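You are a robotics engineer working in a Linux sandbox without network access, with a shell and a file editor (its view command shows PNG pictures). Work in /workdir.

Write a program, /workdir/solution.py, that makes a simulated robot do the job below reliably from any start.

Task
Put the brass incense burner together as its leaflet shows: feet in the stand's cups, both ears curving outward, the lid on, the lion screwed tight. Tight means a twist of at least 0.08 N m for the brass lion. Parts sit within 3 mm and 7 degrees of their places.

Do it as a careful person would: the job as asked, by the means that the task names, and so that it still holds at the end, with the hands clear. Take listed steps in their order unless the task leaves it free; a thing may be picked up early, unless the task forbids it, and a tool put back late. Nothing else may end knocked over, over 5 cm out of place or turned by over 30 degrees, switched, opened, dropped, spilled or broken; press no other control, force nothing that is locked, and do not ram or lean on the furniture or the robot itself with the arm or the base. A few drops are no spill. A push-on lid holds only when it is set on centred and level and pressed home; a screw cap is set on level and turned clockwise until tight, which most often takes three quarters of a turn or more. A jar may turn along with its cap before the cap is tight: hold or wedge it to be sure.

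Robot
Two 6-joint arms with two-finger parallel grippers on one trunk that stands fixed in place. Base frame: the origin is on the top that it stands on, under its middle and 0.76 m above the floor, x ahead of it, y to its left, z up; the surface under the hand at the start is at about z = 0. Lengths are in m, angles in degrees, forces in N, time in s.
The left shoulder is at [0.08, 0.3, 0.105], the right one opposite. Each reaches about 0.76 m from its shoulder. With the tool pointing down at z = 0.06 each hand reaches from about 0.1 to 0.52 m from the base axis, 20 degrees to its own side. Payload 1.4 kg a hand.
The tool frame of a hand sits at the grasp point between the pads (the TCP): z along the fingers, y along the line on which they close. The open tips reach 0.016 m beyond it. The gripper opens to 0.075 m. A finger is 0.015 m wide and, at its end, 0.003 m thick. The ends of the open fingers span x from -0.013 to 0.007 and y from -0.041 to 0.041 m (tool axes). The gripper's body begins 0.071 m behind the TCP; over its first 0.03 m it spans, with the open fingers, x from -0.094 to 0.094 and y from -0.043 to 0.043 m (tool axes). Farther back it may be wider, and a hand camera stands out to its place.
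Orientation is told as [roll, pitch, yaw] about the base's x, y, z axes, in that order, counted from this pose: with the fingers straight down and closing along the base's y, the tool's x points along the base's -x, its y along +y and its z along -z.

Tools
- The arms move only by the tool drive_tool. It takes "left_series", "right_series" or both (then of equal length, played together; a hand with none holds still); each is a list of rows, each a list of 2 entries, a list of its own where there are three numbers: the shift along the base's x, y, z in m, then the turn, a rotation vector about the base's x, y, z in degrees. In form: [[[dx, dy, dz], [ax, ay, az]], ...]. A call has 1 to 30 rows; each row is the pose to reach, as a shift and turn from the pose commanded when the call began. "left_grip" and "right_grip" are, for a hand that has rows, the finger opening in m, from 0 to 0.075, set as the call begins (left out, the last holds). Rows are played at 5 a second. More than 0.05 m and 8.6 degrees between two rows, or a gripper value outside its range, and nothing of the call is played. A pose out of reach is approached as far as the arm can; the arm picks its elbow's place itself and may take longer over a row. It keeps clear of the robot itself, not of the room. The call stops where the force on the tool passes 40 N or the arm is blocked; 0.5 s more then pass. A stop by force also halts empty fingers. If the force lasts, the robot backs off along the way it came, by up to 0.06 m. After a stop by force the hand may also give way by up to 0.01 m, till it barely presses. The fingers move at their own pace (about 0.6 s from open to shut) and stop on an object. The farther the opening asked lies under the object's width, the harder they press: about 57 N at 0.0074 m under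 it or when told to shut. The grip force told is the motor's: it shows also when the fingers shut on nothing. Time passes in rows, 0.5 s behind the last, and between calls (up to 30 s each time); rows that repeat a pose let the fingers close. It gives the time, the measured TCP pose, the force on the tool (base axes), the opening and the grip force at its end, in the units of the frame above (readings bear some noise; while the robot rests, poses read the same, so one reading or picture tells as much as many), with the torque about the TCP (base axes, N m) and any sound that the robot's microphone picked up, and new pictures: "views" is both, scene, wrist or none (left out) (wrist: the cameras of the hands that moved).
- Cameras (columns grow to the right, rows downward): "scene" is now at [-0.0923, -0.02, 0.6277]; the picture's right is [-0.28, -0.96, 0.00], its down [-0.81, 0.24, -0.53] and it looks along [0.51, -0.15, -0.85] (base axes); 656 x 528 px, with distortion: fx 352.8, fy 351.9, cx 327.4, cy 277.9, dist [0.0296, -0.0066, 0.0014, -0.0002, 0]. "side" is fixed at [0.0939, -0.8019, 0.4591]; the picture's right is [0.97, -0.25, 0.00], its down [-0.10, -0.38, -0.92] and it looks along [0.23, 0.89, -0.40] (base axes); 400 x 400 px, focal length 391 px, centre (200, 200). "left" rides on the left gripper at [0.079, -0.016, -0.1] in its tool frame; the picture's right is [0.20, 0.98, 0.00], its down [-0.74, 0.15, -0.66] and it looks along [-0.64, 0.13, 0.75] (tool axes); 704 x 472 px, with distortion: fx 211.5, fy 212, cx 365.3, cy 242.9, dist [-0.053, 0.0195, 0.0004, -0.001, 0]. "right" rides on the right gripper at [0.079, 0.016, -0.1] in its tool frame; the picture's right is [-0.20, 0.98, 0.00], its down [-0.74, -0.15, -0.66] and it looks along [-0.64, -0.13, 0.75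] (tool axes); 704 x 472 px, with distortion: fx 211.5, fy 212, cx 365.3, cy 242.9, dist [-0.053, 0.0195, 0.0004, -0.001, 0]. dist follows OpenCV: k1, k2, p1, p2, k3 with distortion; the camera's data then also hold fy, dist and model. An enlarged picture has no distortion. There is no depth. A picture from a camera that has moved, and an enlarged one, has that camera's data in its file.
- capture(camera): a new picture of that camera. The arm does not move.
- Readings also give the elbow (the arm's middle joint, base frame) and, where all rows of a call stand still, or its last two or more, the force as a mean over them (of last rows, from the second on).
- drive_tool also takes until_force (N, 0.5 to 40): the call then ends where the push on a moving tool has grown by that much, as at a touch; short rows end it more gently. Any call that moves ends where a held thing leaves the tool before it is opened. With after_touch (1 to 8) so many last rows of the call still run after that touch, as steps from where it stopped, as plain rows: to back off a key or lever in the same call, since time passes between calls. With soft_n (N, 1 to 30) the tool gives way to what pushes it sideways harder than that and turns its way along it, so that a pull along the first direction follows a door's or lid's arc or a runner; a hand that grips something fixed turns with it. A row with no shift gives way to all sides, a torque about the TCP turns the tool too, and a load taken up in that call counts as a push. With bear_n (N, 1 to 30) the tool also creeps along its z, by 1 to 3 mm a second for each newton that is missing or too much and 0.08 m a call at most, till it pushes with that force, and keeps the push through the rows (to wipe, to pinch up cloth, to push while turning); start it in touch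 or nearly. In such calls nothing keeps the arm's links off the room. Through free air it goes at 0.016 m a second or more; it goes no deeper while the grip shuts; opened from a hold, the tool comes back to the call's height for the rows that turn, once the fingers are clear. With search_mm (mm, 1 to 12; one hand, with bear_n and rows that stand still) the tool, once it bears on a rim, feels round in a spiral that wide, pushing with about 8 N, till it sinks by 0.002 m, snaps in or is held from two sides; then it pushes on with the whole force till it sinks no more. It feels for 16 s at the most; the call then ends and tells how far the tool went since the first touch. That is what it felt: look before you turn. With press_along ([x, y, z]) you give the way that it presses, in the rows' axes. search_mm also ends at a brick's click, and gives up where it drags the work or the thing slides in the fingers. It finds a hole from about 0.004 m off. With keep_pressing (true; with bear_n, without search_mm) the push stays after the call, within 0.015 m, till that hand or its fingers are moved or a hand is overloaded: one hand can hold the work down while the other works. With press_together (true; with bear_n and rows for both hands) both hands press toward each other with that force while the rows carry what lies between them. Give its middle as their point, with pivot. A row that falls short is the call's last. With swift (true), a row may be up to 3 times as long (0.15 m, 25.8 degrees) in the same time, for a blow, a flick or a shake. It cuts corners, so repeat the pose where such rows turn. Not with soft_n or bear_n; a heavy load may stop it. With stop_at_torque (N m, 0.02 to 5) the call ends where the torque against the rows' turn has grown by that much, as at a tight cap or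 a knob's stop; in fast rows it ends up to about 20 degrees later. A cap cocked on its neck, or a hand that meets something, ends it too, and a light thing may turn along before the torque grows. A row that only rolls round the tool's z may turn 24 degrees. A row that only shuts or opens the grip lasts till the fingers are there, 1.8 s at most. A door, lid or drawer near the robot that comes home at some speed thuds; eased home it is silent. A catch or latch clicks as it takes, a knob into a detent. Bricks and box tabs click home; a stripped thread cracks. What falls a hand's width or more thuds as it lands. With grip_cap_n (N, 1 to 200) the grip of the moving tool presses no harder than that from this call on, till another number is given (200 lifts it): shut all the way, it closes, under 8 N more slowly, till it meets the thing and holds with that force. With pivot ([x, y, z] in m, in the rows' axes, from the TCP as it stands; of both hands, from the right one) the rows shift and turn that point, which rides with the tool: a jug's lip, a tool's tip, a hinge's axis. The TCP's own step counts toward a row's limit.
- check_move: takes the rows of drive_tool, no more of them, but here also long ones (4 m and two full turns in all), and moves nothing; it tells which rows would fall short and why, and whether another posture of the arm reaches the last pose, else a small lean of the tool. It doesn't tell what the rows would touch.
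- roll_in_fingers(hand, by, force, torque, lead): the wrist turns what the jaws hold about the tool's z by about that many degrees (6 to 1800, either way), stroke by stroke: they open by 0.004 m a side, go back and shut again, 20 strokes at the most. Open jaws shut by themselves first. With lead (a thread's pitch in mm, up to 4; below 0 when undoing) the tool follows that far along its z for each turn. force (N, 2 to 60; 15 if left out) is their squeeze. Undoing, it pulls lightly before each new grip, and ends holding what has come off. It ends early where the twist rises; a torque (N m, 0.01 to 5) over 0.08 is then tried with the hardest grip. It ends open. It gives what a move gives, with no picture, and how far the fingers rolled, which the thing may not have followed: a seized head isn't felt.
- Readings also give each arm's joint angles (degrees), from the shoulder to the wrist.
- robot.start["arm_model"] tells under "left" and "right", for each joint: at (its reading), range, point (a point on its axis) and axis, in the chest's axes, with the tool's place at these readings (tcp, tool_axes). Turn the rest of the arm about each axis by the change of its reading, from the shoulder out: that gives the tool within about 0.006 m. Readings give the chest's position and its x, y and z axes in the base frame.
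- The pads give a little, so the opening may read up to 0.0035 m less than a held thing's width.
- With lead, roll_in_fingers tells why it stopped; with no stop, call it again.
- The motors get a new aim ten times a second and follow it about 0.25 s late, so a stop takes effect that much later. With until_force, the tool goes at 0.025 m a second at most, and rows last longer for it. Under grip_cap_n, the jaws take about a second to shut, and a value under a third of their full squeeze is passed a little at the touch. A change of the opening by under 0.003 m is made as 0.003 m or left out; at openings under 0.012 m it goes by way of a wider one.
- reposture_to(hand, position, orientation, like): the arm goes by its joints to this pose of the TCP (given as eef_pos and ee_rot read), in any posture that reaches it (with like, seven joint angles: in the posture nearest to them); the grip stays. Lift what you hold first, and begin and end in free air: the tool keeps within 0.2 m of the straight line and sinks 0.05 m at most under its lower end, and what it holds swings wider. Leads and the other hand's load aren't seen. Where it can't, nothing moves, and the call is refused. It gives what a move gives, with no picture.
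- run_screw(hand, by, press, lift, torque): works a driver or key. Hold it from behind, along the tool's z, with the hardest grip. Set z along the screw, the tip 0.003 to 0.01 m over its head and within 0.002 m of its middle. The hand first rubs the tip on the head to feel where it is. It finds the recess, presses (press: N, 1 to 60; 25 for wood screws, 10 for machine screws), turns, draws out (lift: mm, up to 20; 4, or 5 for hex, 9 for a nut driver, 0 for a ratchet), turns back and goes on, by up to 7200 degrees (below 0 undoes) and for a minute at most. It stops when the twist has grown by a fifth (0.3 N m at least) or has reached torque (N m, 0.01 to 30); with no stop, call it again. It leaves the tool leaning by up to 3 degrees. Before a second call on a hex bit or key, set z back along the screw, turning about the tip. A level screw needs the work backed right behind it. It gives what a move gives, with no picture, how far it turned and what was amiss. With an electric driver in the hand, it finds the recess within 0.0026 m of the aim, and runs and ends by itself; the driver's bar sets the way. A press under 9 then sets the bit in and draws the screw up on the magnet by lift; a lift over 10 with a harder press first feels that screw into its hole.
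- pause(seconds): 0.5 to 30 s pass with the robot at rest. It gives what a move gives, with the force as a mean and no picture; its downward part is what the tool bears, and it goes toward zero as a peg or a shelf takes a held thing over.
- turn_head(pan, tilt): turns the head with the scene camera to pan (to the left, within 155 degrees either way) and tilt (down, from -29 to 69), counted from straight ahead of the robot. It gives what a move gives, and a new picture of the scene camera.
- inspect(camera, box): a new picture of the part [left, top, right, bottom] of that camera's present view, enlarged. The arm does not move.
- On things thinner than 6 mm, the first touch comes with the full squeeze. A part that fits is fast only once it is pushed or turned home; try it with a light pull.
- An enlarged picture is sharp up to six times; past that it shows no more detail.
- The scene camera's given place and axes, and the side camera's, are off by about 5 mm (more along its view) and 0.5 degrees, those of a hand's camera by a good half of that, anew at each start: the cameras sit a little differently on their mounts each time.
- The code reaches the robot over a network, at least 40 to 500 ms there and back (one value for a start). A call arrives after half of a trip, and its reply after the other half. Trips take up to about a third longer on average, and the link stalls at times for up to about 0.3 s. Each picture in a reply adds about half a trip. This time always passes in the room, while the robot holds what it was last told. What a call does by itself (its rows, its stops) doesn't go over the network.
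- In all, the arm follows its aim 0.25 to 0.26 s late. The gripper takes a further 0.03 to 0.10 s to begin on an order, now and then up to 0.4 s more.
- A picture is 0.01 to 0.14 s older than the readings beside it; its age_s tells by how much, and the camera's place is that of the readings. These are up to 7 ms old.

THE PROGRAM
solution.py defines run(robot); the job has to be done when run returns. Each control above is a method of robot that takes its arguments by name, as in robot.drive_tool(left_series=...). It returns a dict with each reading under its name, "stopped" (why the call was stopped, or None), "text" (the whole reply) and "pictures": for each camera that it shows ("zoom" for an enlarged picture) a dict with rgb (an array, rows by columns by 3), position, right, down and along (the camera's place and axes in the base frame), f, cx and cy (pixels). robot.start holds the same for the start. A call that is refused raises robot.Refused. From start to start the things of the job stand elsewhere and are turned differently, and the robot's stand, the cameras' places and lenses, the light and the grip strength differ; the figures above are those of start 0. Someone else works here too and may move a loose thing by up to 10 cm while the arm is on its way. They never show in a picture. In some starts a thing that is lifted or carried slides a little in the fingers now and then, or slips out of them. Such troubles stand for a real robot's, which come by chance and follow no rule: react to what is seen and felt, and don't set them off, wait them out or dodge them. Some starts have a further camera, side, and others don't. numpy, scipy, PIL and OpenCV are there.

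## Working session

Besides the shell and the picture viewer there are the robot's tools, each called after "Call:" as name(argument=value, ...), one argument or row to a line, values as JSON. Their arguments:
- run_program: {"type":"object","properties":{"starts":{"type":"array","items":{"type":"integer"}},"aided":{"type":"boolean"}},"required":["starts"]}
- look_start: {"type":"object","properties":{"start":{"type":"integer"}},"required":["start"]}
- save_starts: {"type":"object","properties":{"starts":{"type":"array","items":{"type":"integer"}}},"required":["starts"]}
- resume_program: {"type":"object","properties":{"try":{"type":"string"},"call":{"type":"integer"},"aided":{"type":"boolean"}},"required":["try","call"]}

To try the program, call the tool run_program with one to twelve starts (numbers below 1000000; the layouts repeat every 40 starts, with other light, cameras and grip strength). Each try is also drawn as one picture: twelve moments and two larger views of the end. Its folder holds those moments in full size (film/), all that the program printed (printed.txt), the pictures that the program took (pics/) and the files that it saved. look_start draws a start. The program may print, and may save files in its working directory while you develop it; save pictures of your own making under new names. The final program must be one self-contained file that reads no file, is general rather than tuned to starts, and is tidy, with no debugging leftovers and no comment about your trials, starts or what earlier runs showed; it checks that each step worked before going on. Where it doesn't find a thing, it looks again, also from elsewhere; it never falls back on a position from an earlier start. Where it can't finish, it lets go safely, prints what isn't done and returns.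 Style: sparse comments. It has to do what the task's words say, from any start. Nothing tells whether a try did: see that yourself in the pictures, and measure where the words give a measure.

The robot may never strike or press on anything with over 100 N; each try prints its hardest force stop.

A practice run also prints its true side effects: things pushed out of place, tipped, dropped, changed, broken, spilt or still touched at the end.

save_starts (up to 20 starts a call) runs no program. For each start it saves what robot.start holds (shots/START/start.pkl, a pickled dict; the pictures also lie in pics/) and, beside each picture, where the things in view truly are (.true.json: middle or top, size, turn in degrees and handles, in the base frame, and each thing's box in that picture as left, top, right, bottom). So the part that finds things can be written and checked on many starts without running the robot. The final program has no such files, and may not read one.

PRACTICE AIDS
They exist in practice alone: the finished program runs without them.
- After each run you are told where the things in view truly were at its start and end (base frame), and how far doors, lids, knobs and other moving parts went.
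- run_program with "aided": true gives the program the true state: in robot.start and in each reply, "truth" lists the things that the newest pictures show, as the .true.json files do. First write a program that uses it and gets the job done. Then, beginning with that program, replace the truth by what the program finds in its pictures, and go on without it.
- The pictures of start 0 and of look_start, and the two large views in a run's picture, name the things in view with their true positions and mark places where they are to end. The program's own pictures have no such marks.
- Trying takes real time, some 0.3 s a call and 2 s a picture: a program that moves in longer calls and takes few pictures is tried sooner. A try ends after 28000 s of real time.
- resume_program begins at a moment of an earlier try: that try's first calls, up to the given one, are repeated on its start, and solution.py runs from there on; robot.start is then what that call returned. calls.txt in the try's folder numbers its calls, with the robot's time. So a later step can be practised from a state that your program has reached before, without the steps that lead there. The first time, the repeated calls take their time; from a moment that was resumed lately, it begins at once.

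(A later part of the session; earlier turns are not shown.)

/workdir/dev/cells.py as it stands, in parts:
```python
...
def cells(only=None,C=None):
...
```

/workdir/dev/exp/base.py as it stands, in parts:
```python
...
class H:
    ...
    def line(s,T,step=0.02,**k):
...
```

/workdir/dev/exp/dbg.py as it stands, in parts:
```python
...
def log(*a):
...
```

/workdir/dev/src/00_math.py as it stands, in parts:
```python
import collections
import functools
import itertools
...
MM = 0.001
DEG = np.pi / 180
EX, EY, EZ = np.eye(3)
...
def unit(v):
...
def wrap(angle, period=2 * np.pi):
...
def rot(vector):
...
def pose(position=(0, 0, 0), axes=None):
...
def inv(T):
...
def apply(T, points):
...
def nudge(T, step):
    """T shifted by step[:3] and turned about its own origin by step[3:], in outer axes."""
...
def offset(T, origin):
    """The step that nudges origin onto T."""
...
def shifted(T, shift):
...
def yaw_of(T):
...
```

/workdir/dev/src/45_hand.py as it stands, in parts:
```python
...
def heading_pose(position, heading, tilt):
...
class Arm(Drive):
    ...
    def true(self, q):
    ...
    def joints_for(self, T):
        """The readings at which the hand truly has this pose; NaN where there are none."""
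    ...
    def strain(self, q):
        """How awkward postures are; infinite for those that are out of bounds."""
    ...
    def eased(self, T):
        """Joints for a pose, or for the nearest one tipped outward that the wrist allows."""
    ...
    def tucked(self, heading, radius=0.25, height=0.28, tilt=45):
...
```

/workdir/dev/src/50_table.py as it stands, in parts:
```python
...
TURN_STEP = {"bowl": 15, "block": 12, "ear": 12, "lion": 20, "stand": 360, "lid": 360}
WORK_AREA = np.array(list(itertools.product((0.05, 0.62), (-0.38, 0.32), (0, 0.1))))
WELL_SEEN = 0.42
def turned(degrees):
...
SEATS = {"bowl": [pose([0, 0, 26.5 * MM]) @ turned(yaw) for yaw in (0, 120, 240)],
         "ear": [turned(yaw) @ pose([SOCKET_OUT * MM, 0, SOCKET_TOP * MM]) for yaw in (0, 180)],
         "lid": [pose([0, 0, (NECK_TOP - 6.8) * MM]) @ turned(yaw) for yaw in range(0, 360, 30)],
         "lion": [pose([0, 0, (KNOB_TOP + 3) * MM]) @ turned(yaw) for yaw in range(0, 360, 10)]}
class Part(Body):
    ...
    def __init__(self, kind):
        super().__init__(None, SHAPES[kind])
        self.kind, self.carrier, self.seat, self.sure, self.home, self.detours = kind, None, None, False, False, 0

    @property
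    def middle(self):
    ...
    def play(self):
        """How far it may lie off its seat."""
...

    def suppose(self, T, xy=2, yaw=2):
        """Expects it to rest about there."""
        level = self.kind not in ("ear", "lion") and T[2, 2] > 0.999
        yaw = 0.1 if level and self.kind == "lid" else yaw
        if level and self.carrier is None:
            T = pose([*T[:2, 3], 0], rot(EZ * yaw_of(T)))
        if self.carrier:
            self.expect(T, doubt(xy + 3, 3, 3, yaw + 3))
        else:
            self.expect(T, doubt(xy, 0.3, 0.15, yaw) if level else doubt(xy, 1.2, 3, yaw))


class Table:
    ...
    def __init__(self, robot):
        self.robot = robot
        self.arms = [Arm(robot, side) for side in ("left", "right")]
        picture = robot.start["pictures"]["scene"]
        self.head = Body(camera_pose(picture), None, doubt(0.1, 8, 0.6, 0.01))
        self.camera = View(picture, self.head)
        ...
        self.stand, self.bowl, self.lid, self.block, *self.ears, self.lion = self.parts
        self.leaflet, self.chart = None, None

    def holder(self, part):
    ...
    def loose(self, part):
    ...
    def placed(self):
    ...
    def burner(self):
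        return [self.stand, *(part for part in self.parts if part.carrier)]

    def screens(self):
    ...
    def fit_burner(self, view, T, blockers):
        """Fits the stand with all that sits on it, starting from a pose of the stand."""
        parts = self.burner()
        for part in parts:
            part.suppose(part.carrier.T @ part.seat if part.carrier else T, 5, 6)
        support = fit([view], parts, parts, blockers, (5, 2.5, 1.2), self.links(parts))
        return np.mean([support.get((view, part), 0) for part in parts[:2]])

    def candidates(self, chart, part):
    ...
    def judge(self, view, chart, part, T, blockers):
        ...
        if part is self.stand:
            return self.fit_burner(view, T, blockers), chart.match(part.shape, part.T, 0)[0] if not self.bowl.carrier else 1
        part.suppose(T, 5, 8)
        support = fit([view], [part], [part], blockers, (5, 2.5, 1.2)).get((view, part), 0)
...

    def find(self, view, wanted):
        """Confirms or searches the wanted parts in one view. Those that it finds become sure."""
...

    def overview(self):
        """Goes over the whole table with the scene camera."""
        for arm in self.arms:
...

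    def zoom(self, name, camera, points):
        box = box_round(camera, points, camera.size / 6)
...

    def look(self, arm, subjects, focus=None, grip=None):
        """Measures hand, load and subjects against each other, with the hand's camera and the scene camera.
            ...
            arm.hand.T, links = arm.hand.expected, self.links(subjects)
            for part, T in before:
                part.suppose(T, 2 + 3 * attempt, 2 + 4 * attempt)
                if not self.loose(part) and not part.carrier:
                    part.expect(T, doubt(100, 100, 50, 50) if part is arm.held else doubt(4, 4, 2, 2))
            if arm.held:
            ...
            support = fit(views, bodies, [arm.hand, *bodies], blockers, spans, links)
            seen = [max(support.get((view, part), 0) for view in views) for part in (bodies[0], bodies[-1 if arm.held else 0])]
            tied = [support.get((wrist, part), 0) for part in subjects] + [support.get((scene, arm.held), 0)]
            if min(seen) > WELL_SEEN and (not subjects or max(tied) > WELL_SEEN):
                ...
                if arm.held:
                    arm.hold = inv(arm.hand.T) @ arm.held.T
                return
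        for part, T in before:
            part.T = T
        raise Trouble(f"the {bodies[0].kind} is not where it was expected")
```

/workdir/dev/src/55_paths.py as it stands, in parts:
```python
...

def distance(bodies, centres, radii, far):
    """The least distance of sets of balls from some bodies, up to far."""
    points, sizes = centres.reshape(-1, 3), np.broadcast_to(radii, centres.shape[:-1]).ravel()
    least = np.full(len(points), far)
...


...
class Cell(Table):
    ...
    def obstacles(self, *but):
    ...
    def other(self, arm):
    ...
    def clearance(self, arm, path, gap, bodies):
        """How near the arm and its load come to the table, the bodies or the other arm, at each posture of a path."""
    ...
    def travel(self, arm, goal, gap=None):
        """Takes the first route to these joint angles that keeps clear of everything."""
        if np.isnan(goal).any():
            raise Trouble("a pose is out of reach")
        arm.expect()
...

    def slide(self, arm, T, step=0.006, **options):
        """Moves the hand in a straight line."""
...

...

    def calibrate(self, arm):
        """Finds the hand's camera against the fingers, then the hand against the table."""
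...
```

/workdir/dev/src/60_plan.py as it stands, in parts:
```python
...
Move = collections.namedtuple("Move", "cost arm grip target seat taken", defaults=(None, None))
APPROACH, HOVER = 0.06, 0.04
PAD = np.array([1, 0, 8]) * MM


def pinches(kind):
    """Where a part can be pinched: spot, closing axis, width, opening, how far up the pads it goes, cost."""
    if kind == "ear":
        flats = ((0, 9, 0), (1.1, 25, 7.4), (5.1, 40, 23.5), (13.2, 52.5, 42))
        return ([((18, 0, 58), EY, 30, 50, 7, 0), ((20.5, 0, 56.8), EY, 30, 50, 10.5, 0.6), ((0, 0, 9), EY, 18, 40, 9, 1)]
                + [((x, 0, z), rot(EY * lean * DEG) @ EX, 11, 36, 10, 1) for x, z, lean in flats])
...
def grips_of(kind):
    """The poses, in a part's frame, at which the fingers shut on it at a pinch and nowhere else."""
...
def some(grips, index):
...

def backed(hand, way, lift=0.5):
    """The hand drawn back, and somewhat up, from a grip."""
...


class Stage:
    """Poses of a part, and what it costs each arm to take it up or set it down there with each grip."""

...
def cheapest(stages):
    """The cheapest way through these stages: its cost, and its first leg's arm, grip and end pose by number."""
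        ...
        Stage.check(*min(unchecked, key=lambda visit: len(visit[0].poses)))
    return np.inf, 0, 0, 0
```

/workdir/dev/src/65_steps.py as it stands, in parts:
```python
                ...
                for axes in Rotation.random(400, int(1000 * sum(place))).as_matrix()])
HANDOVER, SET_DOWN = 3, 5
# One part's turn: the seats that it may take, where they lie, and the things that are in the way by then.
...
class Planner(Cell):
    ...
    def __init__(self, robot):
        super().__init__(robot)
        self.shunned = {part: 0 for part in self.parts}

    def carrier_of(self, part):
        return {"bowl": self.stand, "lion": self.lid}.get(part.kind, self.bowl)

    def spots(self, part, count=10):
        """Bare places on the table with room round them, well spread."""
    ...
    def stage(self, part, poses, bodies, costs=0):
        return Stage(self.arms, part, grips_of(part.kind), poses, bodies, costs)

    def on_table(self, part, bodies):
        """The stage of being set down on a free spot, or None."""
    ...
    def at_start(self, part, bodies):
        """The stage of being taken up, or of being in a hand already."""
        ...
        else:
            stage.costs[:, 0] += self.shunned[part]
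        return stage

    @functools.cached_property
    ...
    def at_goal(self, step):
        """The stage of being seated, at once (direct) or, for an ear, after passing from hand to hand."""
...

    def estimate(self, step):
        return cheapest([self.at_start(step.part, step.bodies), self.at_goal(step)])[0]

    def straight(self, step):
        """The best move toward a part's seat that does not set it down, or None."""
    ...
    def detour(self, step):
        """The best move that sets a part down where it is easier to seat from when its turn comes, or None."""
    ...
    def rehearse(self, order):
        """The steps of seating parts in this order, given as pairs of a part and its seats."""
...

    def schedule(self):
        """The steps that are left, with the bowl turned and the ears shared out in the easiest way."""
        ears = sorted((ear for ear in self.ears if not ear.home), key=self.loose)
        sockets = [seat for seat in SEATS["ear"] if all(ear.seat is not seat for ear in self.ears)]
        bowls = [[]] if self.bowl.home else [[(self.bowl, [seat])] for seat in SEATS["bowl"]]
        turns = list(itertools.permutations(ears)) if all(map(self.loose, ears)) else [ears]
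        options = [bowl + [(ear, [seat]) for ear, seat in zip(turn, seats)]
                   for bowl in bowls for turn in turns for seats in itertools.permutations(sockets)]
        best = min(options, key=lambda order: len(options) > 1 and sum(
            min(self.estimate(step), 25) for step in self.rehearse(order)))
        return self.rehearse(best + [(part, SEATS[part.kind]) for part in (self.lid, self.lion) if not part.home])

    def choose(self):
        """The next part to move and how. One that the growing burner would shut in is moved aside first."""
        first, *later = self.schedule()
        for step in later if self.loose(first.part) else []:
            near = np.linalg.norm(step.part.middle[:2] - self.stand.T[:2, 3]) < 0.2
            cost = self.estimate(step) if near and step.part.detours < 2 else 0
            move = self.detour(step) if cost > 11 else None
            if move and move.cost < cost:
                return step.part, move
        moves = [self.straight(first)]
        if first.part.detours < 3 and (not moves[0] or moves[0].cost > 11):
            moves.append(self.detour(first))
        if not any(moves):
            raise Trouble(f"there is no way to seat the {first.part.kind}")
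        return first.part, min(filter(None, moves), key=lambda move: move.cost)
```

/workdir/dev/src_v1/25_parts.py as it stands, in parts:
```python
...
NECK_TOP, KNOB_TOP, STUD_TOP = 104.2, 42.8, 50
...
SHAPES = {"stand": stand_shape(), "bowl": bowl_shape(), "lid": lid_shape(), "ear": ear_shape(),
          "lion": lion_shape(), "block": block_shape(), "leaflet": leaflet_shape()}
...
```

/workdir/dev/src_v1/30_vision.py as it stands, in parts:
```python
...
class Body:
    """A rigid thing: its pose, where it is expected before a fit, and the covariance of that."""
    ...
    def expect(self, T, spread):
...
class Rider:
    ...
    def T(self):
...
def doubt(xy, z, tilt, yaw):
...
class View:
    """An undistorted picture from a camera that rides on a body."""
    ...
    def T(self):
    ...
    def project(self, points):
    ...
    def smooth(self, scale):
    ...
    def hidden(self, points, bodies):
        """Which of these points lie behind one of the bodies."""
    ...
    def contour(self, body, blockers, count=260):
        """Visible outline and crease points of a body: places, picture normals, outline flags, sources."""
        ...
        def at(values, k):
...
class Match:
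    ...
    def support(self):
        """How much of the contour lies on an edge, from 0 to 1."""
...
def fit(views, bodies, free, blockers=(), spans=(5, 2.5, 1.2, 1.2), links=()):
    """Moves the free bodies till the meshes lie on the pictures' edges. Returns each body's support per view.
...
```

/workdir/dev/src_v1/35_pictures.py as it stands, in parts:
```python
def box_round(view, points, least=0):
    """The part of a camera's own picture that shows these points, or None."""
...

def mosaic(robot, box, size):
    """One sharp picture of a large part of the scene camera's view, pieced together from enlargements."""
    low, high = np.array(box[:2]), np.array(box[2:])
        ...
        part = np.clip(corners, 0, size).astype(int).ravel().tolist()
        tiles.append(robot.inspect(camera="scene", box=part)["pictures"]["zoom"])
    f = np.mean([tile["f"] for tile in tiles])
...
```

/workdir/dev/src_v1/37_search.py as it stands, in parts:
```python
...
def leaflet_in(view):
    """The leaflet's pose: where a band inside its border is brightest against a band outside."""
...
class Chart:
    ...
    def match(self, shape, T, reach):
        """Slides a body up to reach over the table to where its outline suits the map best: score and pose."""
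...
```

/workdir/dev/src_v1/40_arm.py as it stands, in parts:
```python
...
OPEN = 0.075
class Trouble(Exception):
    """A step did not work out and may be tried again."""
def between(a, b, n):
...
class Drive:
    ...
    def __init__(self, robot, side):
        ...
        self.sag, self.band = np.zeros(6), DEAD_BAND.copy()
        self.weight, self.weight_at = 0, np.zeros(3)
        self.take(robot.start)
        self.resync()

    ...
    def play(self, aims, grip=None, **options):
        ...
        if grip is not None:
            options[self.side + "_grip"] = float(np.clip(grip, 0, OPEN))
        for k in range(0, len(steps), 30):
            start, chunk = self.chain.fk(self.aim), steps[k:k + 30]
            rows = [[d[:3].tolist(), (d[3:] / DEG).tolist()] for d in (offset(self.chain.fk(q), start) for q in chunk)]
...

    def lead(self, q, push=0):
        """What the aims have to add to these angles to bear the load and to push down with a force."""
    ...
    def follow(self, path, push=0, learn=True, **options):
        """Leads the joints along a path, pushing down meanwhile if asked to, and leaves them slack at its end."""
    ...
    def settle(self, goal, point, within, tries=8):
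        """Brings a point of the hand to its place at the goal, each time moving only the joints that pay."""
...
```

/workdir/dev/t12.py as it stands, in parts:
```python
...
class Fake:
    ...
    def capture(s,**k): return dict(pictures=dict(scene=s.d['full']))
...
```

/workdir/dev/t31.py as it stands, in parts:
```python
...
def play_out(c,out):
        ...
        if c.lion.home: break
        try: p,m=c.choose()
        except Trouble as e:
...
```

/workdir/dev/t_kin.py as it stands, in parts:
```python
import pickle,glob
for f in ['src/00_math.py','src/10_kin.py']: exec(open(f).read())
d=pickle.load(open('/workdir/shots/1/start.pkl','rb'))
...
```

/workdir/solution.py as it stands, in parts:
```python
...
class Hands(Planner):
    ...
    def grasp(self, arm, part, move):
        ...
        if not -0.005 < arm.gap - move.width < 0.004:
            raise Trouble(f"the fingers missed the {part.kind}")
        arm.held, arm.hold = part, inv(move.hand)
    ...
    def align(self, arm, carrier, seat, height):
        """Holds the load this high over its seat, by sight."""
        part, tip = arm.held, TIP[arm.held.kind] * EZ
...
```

```bash
cd /workdir/dev && export OMP_NUM_THREADS=1 OPENBLAS_NUM_THREADS=1; python3 - <<'EOF'
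def sub(f,a,b,n=1):
    s=open(f).read(); assert a in s,(f,a); open(f,'w').write(s.replace(a,b) if n==0 else s.replace(a,b,n))
def cut(f,a,b,new):
    s=open(f).read(); i=s.index(a); j=s.index(b,i) if b else len(s); open(f,'w').write(s[:i]+new+s[j:])

f='src/65_steps.py'
sub(f,'''        return Stage(self.arms, part, grips_of(part.kind), poses, bodies, costs)
''','''        stage = Stage(self.arms, part, grips_of(part.kind), poses, bodies, costs)
        stage.costs += self.shunned[part][:, None]
        return stage

    def shun(self, part, move):
        """Makes grips like one that has failed dearer."""
        alike = np.einsum("nij,ij->n", grips_of(part.kind).hand[:, :3, :3], move.grip.hand[:3, :3]) > 2.8
        costs = self.shunned[part][self.arms.index(move.arm)]
        costs[alike] = 2 * costs[alike] + 0.5
''')
sub(f,'''        else:
            stage.costs[:, 0] += self.shunned[part]
''','')
sub(f,'''self.shunned = {part: 0 for part in self.parts}''','''self.shunned = {part: np.zeros((2, len(grips_of(part.kind).hand))) for part in self.pieces}''')
sub(f,'''    def estimate(self, step):
        return cheapest([self.at_start(step.part, step.bodies), self.at_goal(step)])[0]
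''','''    def estimate(self, step, detour=np.inf):
        """The cost of a step, given a flat price for going by way of the table."""
        end = self.at_goal(step)
        cost = np.inf if step.part.T is None else cheapest([self.at_start(step.part, step.bodies), end])[0]
        return min(cost, detour + min(end.direct.min(), detour))
''')
cut(f,'    def schedule',None,'''    def schedule(self):
        """The steps that are left, with the bowl turned and the ears shared out in the easiest way."""
        def urgency(ear):
            return self.loose(ear), ear.T is None

        ears = sorted((ear for ear in self.ears if not ear.home), key=urgency)
        turns = list(itertools.permutations(ears)) if len(set(map(urgency, ears))) == 1 else [ears]
        sockets = [seat for seat in SEATS["ear"] if not any(ear.home and ear.seat is seat for ear in self.ears)]
        bowls = [[]] if self.bowl.home else [[(self.bowl, [seat])] for seat in SEATS["bowl"]]
        options = [bowl + [(ear, [seat]) for ear, seat in zip(turn, seats)]
                   for bowl in bowls for turn in turns for seats in itertools.permutations(sockets)]
        best = min(options, key=lambda order: len(options) > 1 and sum(
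            self.estimate(step, 14) for step in self.rehearse(order)))
        return self.rehearse(best + [(part, SEATS[part.kind]) for part in (self.lid, self.lion) if not part.home])

    def choose(self, steps):
        """The next part to move and how. One that the growing burner would shut in is moved aside first."""
        first, *later = steps
        for step in later:
            if self.holder(step.part):
                return step.part, self.detour(step) or self.put_away(step.part)
        for step in later if self.loose(first.part) else []:
            part = step.part
            if part.sure and part.detours < 2 and np.linalg.norm(part.middle[:2] - self.stand.T[:2, 3]) < 0.2:
                cost = self.estimate(step)
                move = self.detour(step) if cost > AWKWARD else None
                if move and move.cost < cost:
                    return part, move
        moves = [self.straight(first)]
        if first.part.detours < 4 and (not moves[0] or moves[0].cost > AWKWARD):
            moves.append(self.detour(first))
        if not any(moves):
            return self.make_room(first.part)
        return first.part, min(filter(None, moves), key=lambda move: move.cost)

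    def put_away(self, part):
        """The best move that sets a part down on any free spot."""
        start = self.at_start(part, self.obstacles(part))
        table = self.on_table(part, start.bodies)
        cost, a, n, k = cheapest([start, table]) if table else NO_WAY
        if np.isinf(cost):
            raise Trouble(f"there is no way to move the {part.kind}")
        return Move(cost, self.arms[a], some(start.grips, n), table.poses[k])

    def make_room(self, part):
        """For a part that cannot get to its seat: moves its nearest loose neighbour away, or else the part itself."""
        others = [p for p in self.pieces if p is not part and p.sure and self.loose(p) and not p.detours
                  and np.linalg.norm(p.middle - part.middle) < 0.14 and not self.holder(part)]
        mover = min(others, key=lambda p: np.linalg.norm(p.middle - part.middle), default=part)
        if mover.detours > 5:
            raise Trouble(f"there is no way to seat the {part.kind}")
        return mover, self.put_away(mover)
''')
sub(f,'HANDOVER, SET_DOWN = 3, 5','HANDOVER, SET_DOWN, AWKWARD = 3, 5, 11')
sub(f,'''    def carrier_of(self, part):
        return {"bowl": self.stand, "lion": self.lid}.get(part.kind, self.bowl)

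''','')
f='src/60_plan.py'
sub(f,'    return np.inf, 0, 0, 0','    return NO_WAY')
sub(f,'PAD = np.array([1, 0, 8]) * MM\n','PAD = np.array([1, 0, 8]) * MM\nNO_WAY = np.inf, 0, 0, 0\n')

f='src/50_table.py'
sub(f,'''        self.kind, self.carrier, self.seat, self.sure, self.home, self.detours = kind, None, None, False, False, 0
''','''        self.kind, self.carrier, self.seat = kind, None, None
        self.sure, self.home, self.support, self.detours = False, False, 0, 0
''')
sub(f,'''    def suppose(self''','''    def sit(self):
        """Judges from the last fit whether it sits in its place on its carrier."""
        relative = inv(self.carrier.T) @ self.T
        seats = SEATS[self.kind]
        if self.kind in ("lid", "lion"):
            height = relative[2, 3] if self.kind == "lion" else seats[0][2, 3]
            seats = [pose([0, 0, min(height, seats[0][2, 3] + 0.5 * MM)], rot(EZ * yaw_of(relative)))]
        seat = min(seats, key=lambda s: np.abs(s - relative).sum())
        miss = offset(relative, seat)
        self.home = np.hypot(*miss[:2]) < 2.5 * MM and abs(miss[2]) < 2 * MM and np.linalg.norm(miss[3:]) < 6 * DEG
        self.seat = seat if self.home else relative
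        return self.home

    def unseat(self):
        self.carrier, self.seat, self.home = None, None, False

    def suppose(self''')
sub(f,'''        self.leaflet, self.chart = None, None
''','''        self.pieces = [self.bowl, *self.ears, self.lid, self.lion]
        self.leaflet, self.chart = None, None

    def carrier_of(self, part):
        return {"bowl": self.stand, "lion": self.lid}.get(part.kind, self.bowl)
''')
sub(f,'''        return [self.stand, *(part for part in self.parts if part.carrier)]
''','''        return [self.stand, *(part for part in self.pieces if part.carrier)]

    def in_sight(self, view, part):
        blockers = [*self.placed(), *self.screens()]
        return len(view.contour(part, blockers)[0]) > max(0.5 * len(view.contour(part, [part])[0]), 40)
''')
sub(f,'''        return np.mean([support.get((view, part), 0) for part in parts[:2]])
''','''        for part in parts:
            part.support = support.get((view, part), 0)
        return np.mean([part.support for part in parts[:2] if part is self.stand or part.home])
''')
sub(f,'''            return self.fit_burner(view, T, blockers), chart.match(part.shape, part.T, 0)[0] if not self.bowl.carrier else 1
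''','''            support = self.fit_burner(view, T, blockers)
            return support, 1 if self.bowl.carrier else chart.match(part.shape, part.T, 0)[0]
''')
cut(f,'    def overview','    def zoom','''    def wide_view(self, name, camera):
        box = box_round(camera, WORK_AREA)
        return box and View(mosaic(self.robot, name, box, camera.size), camera.body, camera.mount)

    def find_leaflet(self, view):
        """Finds the large parts, corrects the scene camera's pose by them, and finds the leaflet."""
        whole = View(self.robot.capture(camera="scene")["pictures"]["scene"], self.head)
        self.leaflet = Body(leaflet_in(whole), SHAPES["leaflet"])
        self.find(view, self.parts[:3])
        upright = [part for part in self.parts[:3] if part.sure]
        for part in upright:
            part.suppose(part.T, 10, 3)
        fit([view], upright, [*upright, self.head], spans=(3, 1.5, 1.2))
        self.leaflet.T = leaflet_in(whole)

    def overview(self):
        """Goes over the whole table with the scene camera. What is hidden from it keeps its place."""
        for arm in self.arms:
            arm.expect()
        view = self.wide_view("scene", self.camera)
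        if self.leaflet is None:
            self.find_leaflet(view)
        wanted = [part for part in self.parts if self.loose(part) and (not part.sure or self.in_sight(view, part))]
        for part in wanted:
            part.sure = False
        self.chart = self.find(view, wanted)
        if self.stand in wanted and self.stand.sure:
            gone = [part for part in self.burner()[1:] if part.support < 0.25 and self.in_sight(view, part)]
            gone += [part for part in self.burner()[1:] if part.carrier in gone and part not in gone]
            for part in gone:
                part.unseat()
                part.T, part.sure = None, False
            if gone:
                self.find(view, gone)

''')
sub(f,'''WORK_AREA = np.array(list(itertools.product((0.05, 0.62), (-0.38, 0.32), (0, 0.1))))''','''WORK_AREA = np.array(list(itertools.product(np.linspace(0.05, 0.62, 8), np.linspace(-0.38, 0.32, 8), (0, 0.1))))''')
sub(f,'''                    arm.hold = inv(arm.hand.T) @ arm.held.T
                return
''','''                    arm.hold = inv(arm.hand.T) @ arm.held.T
                for part in bodies:
                    part.support = max(support.get((view, part), 0) for view in views)
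                return views
''')
sub(f,'''            seen = [max(support.get((view, part), 0) for view in views) for part in (bodies[0], bodies[-1 if arm.held else 0])]
''','''            seen = [max((support.get((view, part), 0) for view in views), default=0)
                    for part in (bodies[0], arm.held or bodies[0])]
''')
sub(f,'''        for part, T in before:
            part.T = T
        raise Trouble''','''        for part, T in before:
            part.T = T
        bodies[0].sure = not self.loose(bodies[0])
        raise Trouble''')
f='src/35_pictures.py'
s=open('src/30_vision.py').read()+open(f).read()
for g in ('src/30_vision.py',f):
    t=open(g).read()
    if 'def mosaic' in t:
        sub(g,'def mosaic(robot, box, size):','def mosaic(robot, camera, box, size):'); sub(g,"of the scene camera's view","of a camera's view"); sub(g,'camera="scene", box=part','camera=camera, box=part')

f='src/40_arm.py'
sub(f,'''            options[self.side + "_grip"] = float(np.clip(grip, 0, OPEN))
''','''            options[self.side + "_grip"] = float(np.clip(grip, 0, OPEN))
            self.opening = grip or self.opening
''')
sub(f,'''        self.weight, self.weight_at = 0, np.zeros(3)
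''','''        self.weight, self.weight_at, self.opening = 0, np.zeros(3), OPEN
''')
sub(f,'''    def lead(self''','''    def set_grip(self, grip, **options):
        self.play([self.aim] * 2, grip, **options)

    def lead(self''')

f='src/55_paths.py'
cut(f,'    def slide','    def calibrate','''    def line(self, arm, T, step):
        """The postures that move the hand straight to a pose, or None if the joints do not allow it."""
        start = arm.true(arm.q)
        way = offset(T, start)
        n = int(max(np.linalg.norm(way[:3]) / step, np.linalg.norm(way[3:]) / (4 * DEG))) + 1
        path = [arm.joints_for(nudge(start, way * k / n)) for k in range(1, n + 1)]
        return path if (arm.chain.room(np.array(path)) >= min(arm.chain.room(arm.q), 0)).all() else None

    def slide(self, arm, T, step=0.006, **options):
        path = self.line(arm, T, step)
        if not path:
            raise Trouble("a pose is out of reach")
        arm.follow(path, **options)
        return path[-1]

    def back_off(self, arm):
        """Draws the hand out of where it is, by the way that leaves the most room."""
        arm.expect()
        hand, bodies = arm.true(arm.q), self.obstacles()
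        for way in (HOVER, HOVER / 2) if arm.held else (APPROACH, APPROACH / 2):
            ends = [shifted(hand, way * EZ)] if arm.held else [backed(hand, way, lift) for lift in (0.5, 0, 2)]
            paths = list(filter(None, (self.line(arm, T, 0.006) for T in ends)))
            if paths:
                return arm.follow(max(paths, key=lambda path: np.minimum(
                    self.clearance(arm, path, arm.gap, bodies), 0.008).mean()), learn=False)

    def park(self, *arms):
        for arm in arms:
            if np.abs(arm.q - arm.parking).max() > 5 * DEG:
                self.travel(arm, arm.parking)

    def search(self, wanted):
        """Looks for parts with the hands' cameras, from several places, till they are found."""
        known = [part.middle for part in wanted if part.T is not None]
        place = known[0] if known else np.array([0.33, 0, 0])
        arms = sorted(self.arms, key=lambda arm: (bool(arm.held), -arm.outward * place[1]))
        for (swing, radius), arm in itertools.product(((0, 0.2), (-0.6, 0.3), (0.6, 0.3)), arms):
            if all(part.sure for part in wanted):
                break
            bearing = np.clip(arm.bearing(place), -65 * DEG, 65 * DEG) + swing * arm.outward
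            spot = [*arm.chain.base[:2] + radius * np.array([np.cos(bearing), np.sin(bearing)]), 0.22]
            with contextlib.suppress(Trouble):
                self.travel(arm, arm.eased(heading_pose(spot, np.arctan2(*(place - spot)[1::-1]), 10 * DEG)))
                arm.expect()
                view = self.wide_view(arm.side, arm.camera)
                if view:
                    self.find(view, [part for part in wanted if not part.sure])
            self.park(arm)

''')
sub('src/00_math.py','import functools','import contextlib\nimport functools')
sub('src/60_plan.py','APPROACH, HOVER = 0.06, 0.04\n','')
cut('src/60_plan.py','def backed(','class Stage','')
sub(f,'''

def distance(''','''APPROACH, HOVER = 0.06, 0.04


def backed(hand, way, lift=0.5):
    """The hand drawn back, and somewhat up, from a grip."""
    return shifted(hand, way * unit(lift * EZ - hand[..., :3, 2]))


def distance(''')
EOF
cat > src/70_handle.py <<'EOF'


# ---------------------------------------------------------------- taking and setting down

# How deep each part goes into its seat, its weight, and the height of the end that goes in first.
DEPTH = {"bowl": 0.008, "ear": 0.017, "lid": 0.007, "lion": 0.0045}
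WEIGHT = {"bowl": 4.0, "ear": 0.7, "lid": 0.8, "lion": 0.7}
TIP = {"bowl": 0, "ear": -0.017, "lid": 0, "lion": 0}


def rocked(T, angle):
    """Poses that rock a part about its own x and y."""
    turns = np.arange(9) * np.pi / 4 if angle else [0]
    return [T @ pose(axes=rot(angle * np.array([np.sin(t), np.sin(2 * t), 0]))) for t in turns]


class Hands(Planner):
    """Takes parts up, passes them on and sets them down."""

    def beside(self, part):
        """A part, and what is near enough to be measured with it."""
        if part.carrier or part is self.stand:
            return [part, *(p for p in self.burner() if p is not part)]
        in_block = self.loose(part) and self.block.sure and np.linalg.norm(self.block.middle - part.middle) < 0.07
        return [part, self.block] if in_block else [part]

    def approach(self, arm, part, grip, lift=0.5):
        """Brings the open fingers to just short of a grip, by sight."""
        self.travel(arm, arm.joints_for(backed(part.T @ grip.hand, APPROACH, lift)), grip.opening)
        self.look(arm, self.beside(part), apply(part.T, part.shape.hull) if part.carrier else None)
        self.slide(arm, backed(part.T @ grip.hand, 0.025, lift))
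        self.look(arm, self.beside(part), apply(part.T, part.shape.hull) if part.carrier else None)

    def grasp(self, arm, part, grip):
        arm.settle(self.slide(arm, part.T @ grip.hand, 0.004), PAD, 1.2 * MM, 4)
        arm.set_grip(0, grip_cap_n=200)
        if not -0.005 < arm.gap - grip.width < 0.004:
            raise Trouble(f"the fingers missed the {part.kind}")
        part.unseat()
        arm.held, arm.hold, arm.grip = part, inv(grip.hand), grip
        arm.weight, arm.weight_at = WEIGHT[part.kind], apply(arm.hold, part.shape.middle)

    def release(self, arm):
        arm.expect()
        arm.held, arm.weight = None, 0
        arm.play([arm.q + arm.lead(arm.q)] * 2)
        arm.set_grip(arm.opening)
        self.back_off(arm)

    def carry(self, arm, poses):
        """Leads the load through some poses."""
        path = [arm.joints_for(T @ inv(arm.hold)) for T in poses]
        if (arm.chain.room(np.array(path)) < -DEG).any():
            raise Trouble("a pose is out of reach")
        arm.follow(path, learn=False)

    def draw_out(self, arm, ear, in_block):
        """Works an ear up out of its socket in small steps, and rocks it if the block comes along."""
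        upright = pose(ear.T[:3, 3], rot(EZ * yaw_of(ear.T)))
        for rock in (0, 2.5 * DEG, 5 * DEG):
            for height in np.arange(0, 0.022, 0.003):
                tenon = shifted(upright, (height - 0.01) * EZ)
                self.carry(arm, [T @ pose(0.01 * EZ) for T in rocked(tenon, rock)])
            if not in_block:
                return
            with contextlib.suppress(Trouble):
                return self.look(arm, [self.block], grip=doubt(1.5, 1.5, 3, 3))
            self.slide(arm, upright @ inv(arm.hold), 0.003, learn=False)
        self.release(arm)
        raise Trouble("the ear sticks in the block")

    def pick(self, arm, part, grip):
        self.approach(arm, part, grip)
        if part.carrier and part.sit():
            return self.back_off(arm)
        in_block = self.block in self.beside(part)
        self.grasp(arm, part, grip)
        if part.kind == "ear" and part.T[2, 2] > 0.9:
            self.draw_out(arm, part, in_block)
        self.slide(arm, shifted(part.T @ grip.hand, (0.02 if part.T[2, 2] > 0.9 and part.kind == "ear" else HOVER) * EZ),
                   0.004, learn=False)
        self.look(arm, [], grip=doubt(1.5, 1.5, 3, 3))

    def hand_over(self, giver, place, grip):
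        part, taker = giver.held, self.other(giver)
        self.travel(giver, giver.joints_for(place @ inv(giver.hold)))
        self.look(giver, [])
        self.approach(taker, part, grip, 0)
        self.grasp(taker, part, grip)
        self.release(giver)
        self.park(giver)
        self.look(taker, [], grip=doubt(1.5, 1.5, 3, 3))

    def put_down(self, arm, place):
        part = arm.held
        self.travel(arm, arm.joints_for(shifted(place, HOVER * EZ) @ inv(arm.hold)))
        for height in (0.012, 0.004):
            self.look(arm, [])
            self.slide(arm, shifted(place, height * EZ) @ inv(arm.hold), 0.004)
        self.slide(arm, shifted(place, -0.003 * EZ) @ inv(arm.hold), 0.002, learn=False)
        self.release(arm)
        part.T, part.sure = place, False
        part.detours += 1

    def watch(self, arm, carrier):
        """Measures the load against its carrier."""
        self.look(arm, self.beside(carrier), np.vstack([apply(p.T, p.shape.hull) for p in (arm.held, carrier)]))

    def align(self, arm, carrier, seat, height):
        """Holds the load this high over its seat, by sight."""
        part, tip = arm.held, TIP[arm.held.kind] * EZ
        for _ in range(5):
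            self.watch(arm, carrier)
            goal = shifted(carrier.T @ seat, height * EZ)
            miss, turn = apply(goal, tip) - apply(part.T, tip), np.linalg.norm(offset(goal, part.T)[3:])
            if np.hypot(*miss[:2]) < 0.8 * MM and abs(miss[2]) < 2 * MM and turn < 1.5 * DEG:
                return
            if np.linalg.norm(miss) > 3 * MM:
                self.slide(arm, goal @ inv(arm.hold))
            arm.settle(arm.joints_for(goal @ inv(arm.hold)), apply(arm.hold, tip), 0.6 * MM, 4)

    def lower(self, arm, carrier, seat):
        """Lowers the load into its seat, and rocks it where it sticks on the way. Tells whether it went in."""
        part, depth = arm.held, DEPTH[arm.held.kind]
        for height in (*np.arange(depth, 0, -0.004), 0, -0.002, -0.004):
            self.slide(arm, shifted(carrier.T @ seat, height * EZ) @ inv(arm.hold), 0.002, learn=False)
        for rock in (2 * DEG, 4 * DEG, 0):
            self.watch(arm, carrier)
            left = offset(part.T, carrier.T @ seat)[2]
            if left < 1.5 * MM or left > depth - 2.5 * MM or not rock:
                return left < 1.5 * MM
            self.carry(arm, rocked(shifted(carrier.T @ seat, -0.004 * EZ), rock))

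    def seat(self, arm, seat):
        part, carrier = arm.held, self.carrier_of(arm.held)
        self.travel(arm, arm.joints_for(shifted(carrier.T @ seat, HOVER * EZ) @ inv(arm.hold)))
        for _ in range(3):
            self.align(arm, carrier, seat, DEPTH[part.kind] + 0.005)
            if self.lower(arm, carrier, seat):
                break
        else:
            raise Trouble(f"the {part.kind} does not go into its place")
        part.carrier, part.seat = carrier, seat
        self.release(arm)
        self.look(arm, self.beside(part), np.vstack([apply(p.T, p.shape.hull) for p in (part, carrier)]))
        if not part.sit():
            raise Trouble(f"the {part.kind} did not stay in its place")
EOF
cat > src/80_screw.py <<'EOF'


# ---------------------------------------------------------------- screwing the lion on

Sweep = collections.namedtuple("Sweep", "arm tilt low high entry")
WINDOW, SWING_GAP = 24 * DEG, 0.06
VENT_ANGLE = 30 * DEG
# Squeeze and downward push. Under the firm push the lid turns along only at about twice the twist asked for.
LIGHT, FIRM = (20, 4), (35, 13)


def vent_phase(views, lid, blockers):
    """How the lid is turned, told by its ring of dark vents and so only within their spacing."""
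    turn, total = np.arange(0, 360, 2) * DEG, 0
    ring = np.c_[np.cos(turn), np.sin(turn), np.ones_like(turn)]
    points, normals = apply(lid.T, ring * [0.0232, 0.0232, 0.0233]), ring * [0.66, 0.66, 0.75] @ lid.T[:3, :3].T
    for view in views:
        seen = ((unit(view.T[:3, 3] - points) * normals).sum(1) > 0.25) & ~view.hidden(points + 1.5 * MM * normals, blockers)
        bright = np.log(cv2.remap(view.smooth(2).max(2), view.project(points)[None].astype(np.float32), None,
                                  cv2.INTER_LINEAR)[0] + 8)
        dark = np.clip(np.minimum(np.roll(bright, 4), np.roll(bright, -4)) - bright, 0, 0.5)
        total += (dark * seen * np.exp(2j * np.pi * (turn + yaw_of(lid.T)) / VENT_ANGLE)).sum()
    return np.angle(total) / (2 * np.pi) * VENT_ANGLE


class Screwing(Hands):
    """The wrists cannot point straight down at the lion, so a leaning hand swings round it stroke by stroke."""

    def __init__(self, robot):
        super().__init__(robot)
        self.tight, self.heading, self.visited = False, 0, []

    def round_lion(self, heading, tilt):
        """The hand's pose with the lion's base between the fingertips."""
        height = self.lion.seat[2, 3] + 0.007
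        return heading_pose(apply(self.lid.T, height * EZ), heading, tilt) @ pose(-np.array([1, 0, 10]) * MM)

    def sweeps(self):
        """The ranges of heading through which a hand can swing round the lion."""
        bodies, found = self.obstacles(self.lion, self.lid), []
        for arm, tilt in itertools.product(self.arms, np.radians([30, 37, 44, 51, 58])):
            headings = arm.bearing(self.lion.middle) + np.radians(np.arange(-96, 97, 3))
            free = []
            for back in (0, APPROACH):
                path = np.array([arm.joints_for(backed(self.round_lion(h, tilt), back)) for h in headings])
                fine = np.isfinite(arm.strain(path))
                if fine.any():
                    fine[fine] = self.clearance(arm, path[fine], SWING_GAP, bodies) > 0.004
                free.append(fine)
            for run in np.split(np.arange(len(headings)), np.flatnonzero(np.diff(free[0])) + 1):
                entries = headings[run[free[0][run] & free[1][run]]]
                if len(entries):
                    found.append(Sweep(arm, tilt, headings[run[0]], headings[run[-1]], entries[len(entries) // 2]))
        return found

    def stroke_room(self, sweep):
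        """How long a stroke can be that begins where the fingers pass the lion's snout and tail."""
        off = wrap(sweep.high + np.pi / 2 - yaw_of(self.lion.T), np.pi)
        return sweep.high - sweep.low - (0 if abs(off) <= WINDOW else (off - WINDOW) % np.pi)

    def watch_lion(self, arm):
        """Measures the lion on the lid. Returns how it is turned against the vents."""
        subjects = [self.lion, self.lid, self.bowl, *self.ears]
        views = self.look(arm, subjects, np.vstack([apply(p.T, p.shape.hull) for p in subjects[:2]]))
        self.visited.append(self.heading)
        if not self.lion.sit():
            raise Trouble("the lion has left its thread")
        return yaw_of(self.lion.T) - vent_phase(views, self.lid, [*self.placed(), *self.screens()])

    def swing(self, sweep, end, **options):
        headings = between(self.heading, end, int(abs(end - self.heading) / (4 * DEG)) + 1)
        path = [sweep.arm.joints_for(self.round_lion(heading, sweep.tilt)) for heading in headings]
        if (sweep.arm.chain.room(np.array(path)) < -DEG).any():
            raise Trouble("a pose is out of reach")
        sweep.arm.follow(path, **options)
        self.heading = end

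    def swing_open(self, sweep, end):
        """Swings the open fingers to a heading, and stops to look where they have not been before."""
        for heading in between(self.heading, end, int(abs(end - self.heading) / (40 * DEG)) + 1)[:-1]:
            if min(abs(heading - other) for other in self.visited) > 25 * DEG:
                self.swing(sweep, heading)
                self.watch_lion(sweep.arm)
        self.swing(sweep, end)
        return self.watch_lion(sweep.arm)

    def enter(self, sweep):
        arm, self.heading, self.visited = sweep.arm, sweep.entry, []
        self.travel(arm, arm.joints_for(backed(self.round_lion(sweep.entry, sweep.tilt), APPROACH)), SWING_GAP)
        for way in (0.025, 0):
            self.watch_lion(arm)
            self.slide(arm, backed(self.round_lion(sweep.entry, sweep.tilt), way))
        self.swing_open(sweep, sweep.low)

    def leave(self, sweep):
        self.swing(sweep, sweep.entry)
        self.back_off(sweep.arm)
        self.park(sweep.arm)

    def stroke(self, sweep, angle, squeeze, push):
        """Grips the lion, turns it clockwise while pushing down, and lets go."""
        arm, start = sweep.arm, self.heading
        arm.settle(arm.joints_for(self.round_lion(start, sweep.tilt)), PAD, 0.8 * MM, 4)
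        arm.set_grip(0, grip_cap_n=squeeze)
        if not 0.018 < arm.gap < 0.029:
            raise Trouble("the fingers missed the lion")
        arm.play([arm.q + arm.lead(arm.q, force) for force in between(0, push, 3)])
        self.swing(sweep, start - angle, push=push)
        arm.set_grip(SWING_GAP)
        self.lion.T = nudge(self.lion.T, np.r_[0, 0, 0, -angle * EZ])
        self.lion.seat = self.lion.seat @ turned(-angle / DEG)

    def screw(self):
        """Turns the lion down till, pressed firmly, it twice takes the lid along instead of turning on it."""
        sweeps, sweep, firm, held_fast = self.sweeps(), None, False, 0
        for _ in range(70):
            if not sweep or self.stroke_room(sweep) < 14 * DEG:
                best = max(sweeps, key=lambda s: min(self.stroke_room(s), 40 * DEG) + 0.3 * (s.high - s.low), default=None)
                if not best or self.stroke_room(best) < 4 * DEG:
                    raise Trouble("no hand can turn the lion")
                if best is not sweep:
                    if sweep:
                        self.leave(sweep)
                    self.enter(best)
                sweep = best
            room = max(self.stroke_room(sweep), 0)
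            before = self.swing_open(sweep, sweep.low + room)
            gap = self.lion.seat[2, 3] - KNOB_TOP * MM
            firm = firm or gap < 0.8 * MM
            angle = min(room, 47 * DEG) if firm else room
            self.stroke(sweep, angle, *(FIRM if firm else LIGHT))
            dragged = abs(wrap(self.watch_lion(sweep.arm) - before, VENT_ANGLE)) < 4.5 * DEG
            if abs(wrap(angle - 2 * DEG, VENT_ANGLE)) > 9 * DEG and angle > 10 * DEG:
                held_fast = held_fast + 1 if dragged and firm else 0
                firm = firm or dragged
            if held_fast == 2:
                self.tight = gap < 1.5 * MM
                break
        self.leave(sweep)
        if not self.tight:
            raise Trouble("the lion does not run down its thread")
EOF
cat > src/89_job.py <<'EOF'


# ---------------------------------------------------------------- the job

class Job(Screwing):
    """Takes one step at a time from what the cameras show, and starts afresh after any trouble."""

    def undone(self):
        left = [f"the {part.kind} is not in its place" for part in self.pieces if not part.home]
        return left if self.tight else [*left, "the lion is not screwed tight"]

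    def survey(self):
        self.park(*self.arms)
        self.overview()
        if not self.stand.sure:
            self.search([self.stand])
        if not self.stand.sure:
            raise Trouble("the stand is not to be found")
        if not all(arm.calibrated for arm in self.arms):
            for arm in self.arms:
                if not arm.calibrated:
                    self.calibrate(arm)
                    self.park(arm)
            self.search([part for part in self.parts if not part.sure])

    def deliver(self, move):
        if move.seat is not None:
            self.seat(move.arm, move.seat)
        elif move.taken:
            self.hand_over(move.arm, move.target, move.taken)
        else:
            self.put_down(move.arm, move.target)

    def advance(self):
        """Makes the next move of the assembly."""
        steps = self.schedule()
        if not steps[0].part.sure:
            self.search([steps[0].part])
            if not steps[0].part.sure:
                raise Trouble(f"the {steps[0].part.kind} is not to be found")
        part, move = self.choose(steps)
        try:
            if not move.arm.held:
                self.pick(move.arm, part, move.grip)
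                if not move.arm.held or np.linalg.norm(offset(inv(move.arm.hold), move.grip.hand)[3:]) > 7 * DEG:
                    return
            self.deliver(move)
        except Trouble:
            self.shun(part, move)
            raise

    def lose(self, arm):
        """Takes a load that has left the fingers to have fallen, into its seat if it was just over it."""
        part, carrier = arm.held, self.carrier_of(arm.held)
        arm.expect()
        arm.held, arm.weight, part.sure = None, 0, False
        if carrier is self.stand or carrier.home:
            seat = min(SEATS[part.kind], key=lambda s: np.abs(carrier.T @ s - part.T).sum())
            if np.linalg.norm(offset(part.T, carrier.T @ seat)[:3]) < 0.03:
                part.carrier, part.seat, part.T = carrier, seat, carrier.T @ seat
                return
        part.T = None

    def withdraw(self):
        """Frees the hands from whatever they were at. A load that is still held stays in the hand."""
        for arm in sorted(self.arms, key=lambda arm: bool(arm.held)):
            arm.play([arm.q + arm.lead(arm.q)] * 4)
            if arm.held and arm.gap < 0.5 * arm.grip.width:
                self.lose(arm)
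            if not arm.held:
                arm.set_grip(arm.opening)
            if np.abs(arm.q - arm.parking).max() > 5 * DEG:
                self.back_off(arm)
                self.park(arm)

    def work(self):
        self.survey()
        for _ in range(30):
            if not self.undone():
                return
            if all(part.home for part in self.pieces):
                self.screw()
            else:
                self.tight = False
                self.advance()
            if not any(arm.held for arm in self.arms):
                self.survey()

    def let_go(self):
        self.withdraw()
        for arm in self.arms:
            if arm.held:
                self.put_down(arm, self.put_away(arm.held).target)
                self.park(arm)


def run(robot):
    job, mishaps = Job(robot), (Trouble, robot.Refused, ValueError)
    for arm in job.arms:
        with contextlib.suppress(*mishaps):
            arm.follow([arm.tucked(0), arm.parking])
    for attempt in range(20):
        try:
            if attempt:
                job.withdraw()
            job.work()
            break
        except mishaps as trouble:
            print("Trying again:", trouble)
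    for _ in range(3 if job.undone() else 0):
        with contextlib.suppress(*mishaps):
            job.let_go()
            break
    print("Not done: " + "; ".join(job.undone()) if job.undone() else "The burner is assembled.")
EOF
sed -i 's/p,m=c.choose()/p,m=c.choose(c.schedule())/' t31.py
cat > t34.py <<'EOF'
from t31 import *
for n,c in cells([int(a) for a in sys.argv[1:]],Screwing):
    out=[]; t0=time.time(); play_out(c,out); t1=time.time(); sw=c.sweeps(); best={}
    for s in sw:
        if s.arm.side not in best or s.high-s.low>best[s.arm.side].high-best[s.arm.side].low: best[s.arm.side]=s
    print(n,'%.0f+%.0fs'%(t1-t0,time.time()-t1),' '.join(o.split()[0][:2]+o.split()[1]+('P' if 'PASS' in o else 'D' if 'DOWN' in o else '') for o in out),'|',*['%s t%.0f %.0f..%.0f (%.0f)'%(k[0],s.tilt/DEG,s.low/DEG,s.high/DEG,(s.high-s.low)/DEG) for k,s in best.items()],flush=True)
EOF
python3 t34.py 8
```

```text
8 22+5s ea12.1D bo0.8 ea5.8P ea0.0 ea0.3 li0.2 li3.1 | l t44 -144..-57 (87) r t30 -3..129 (132)
```

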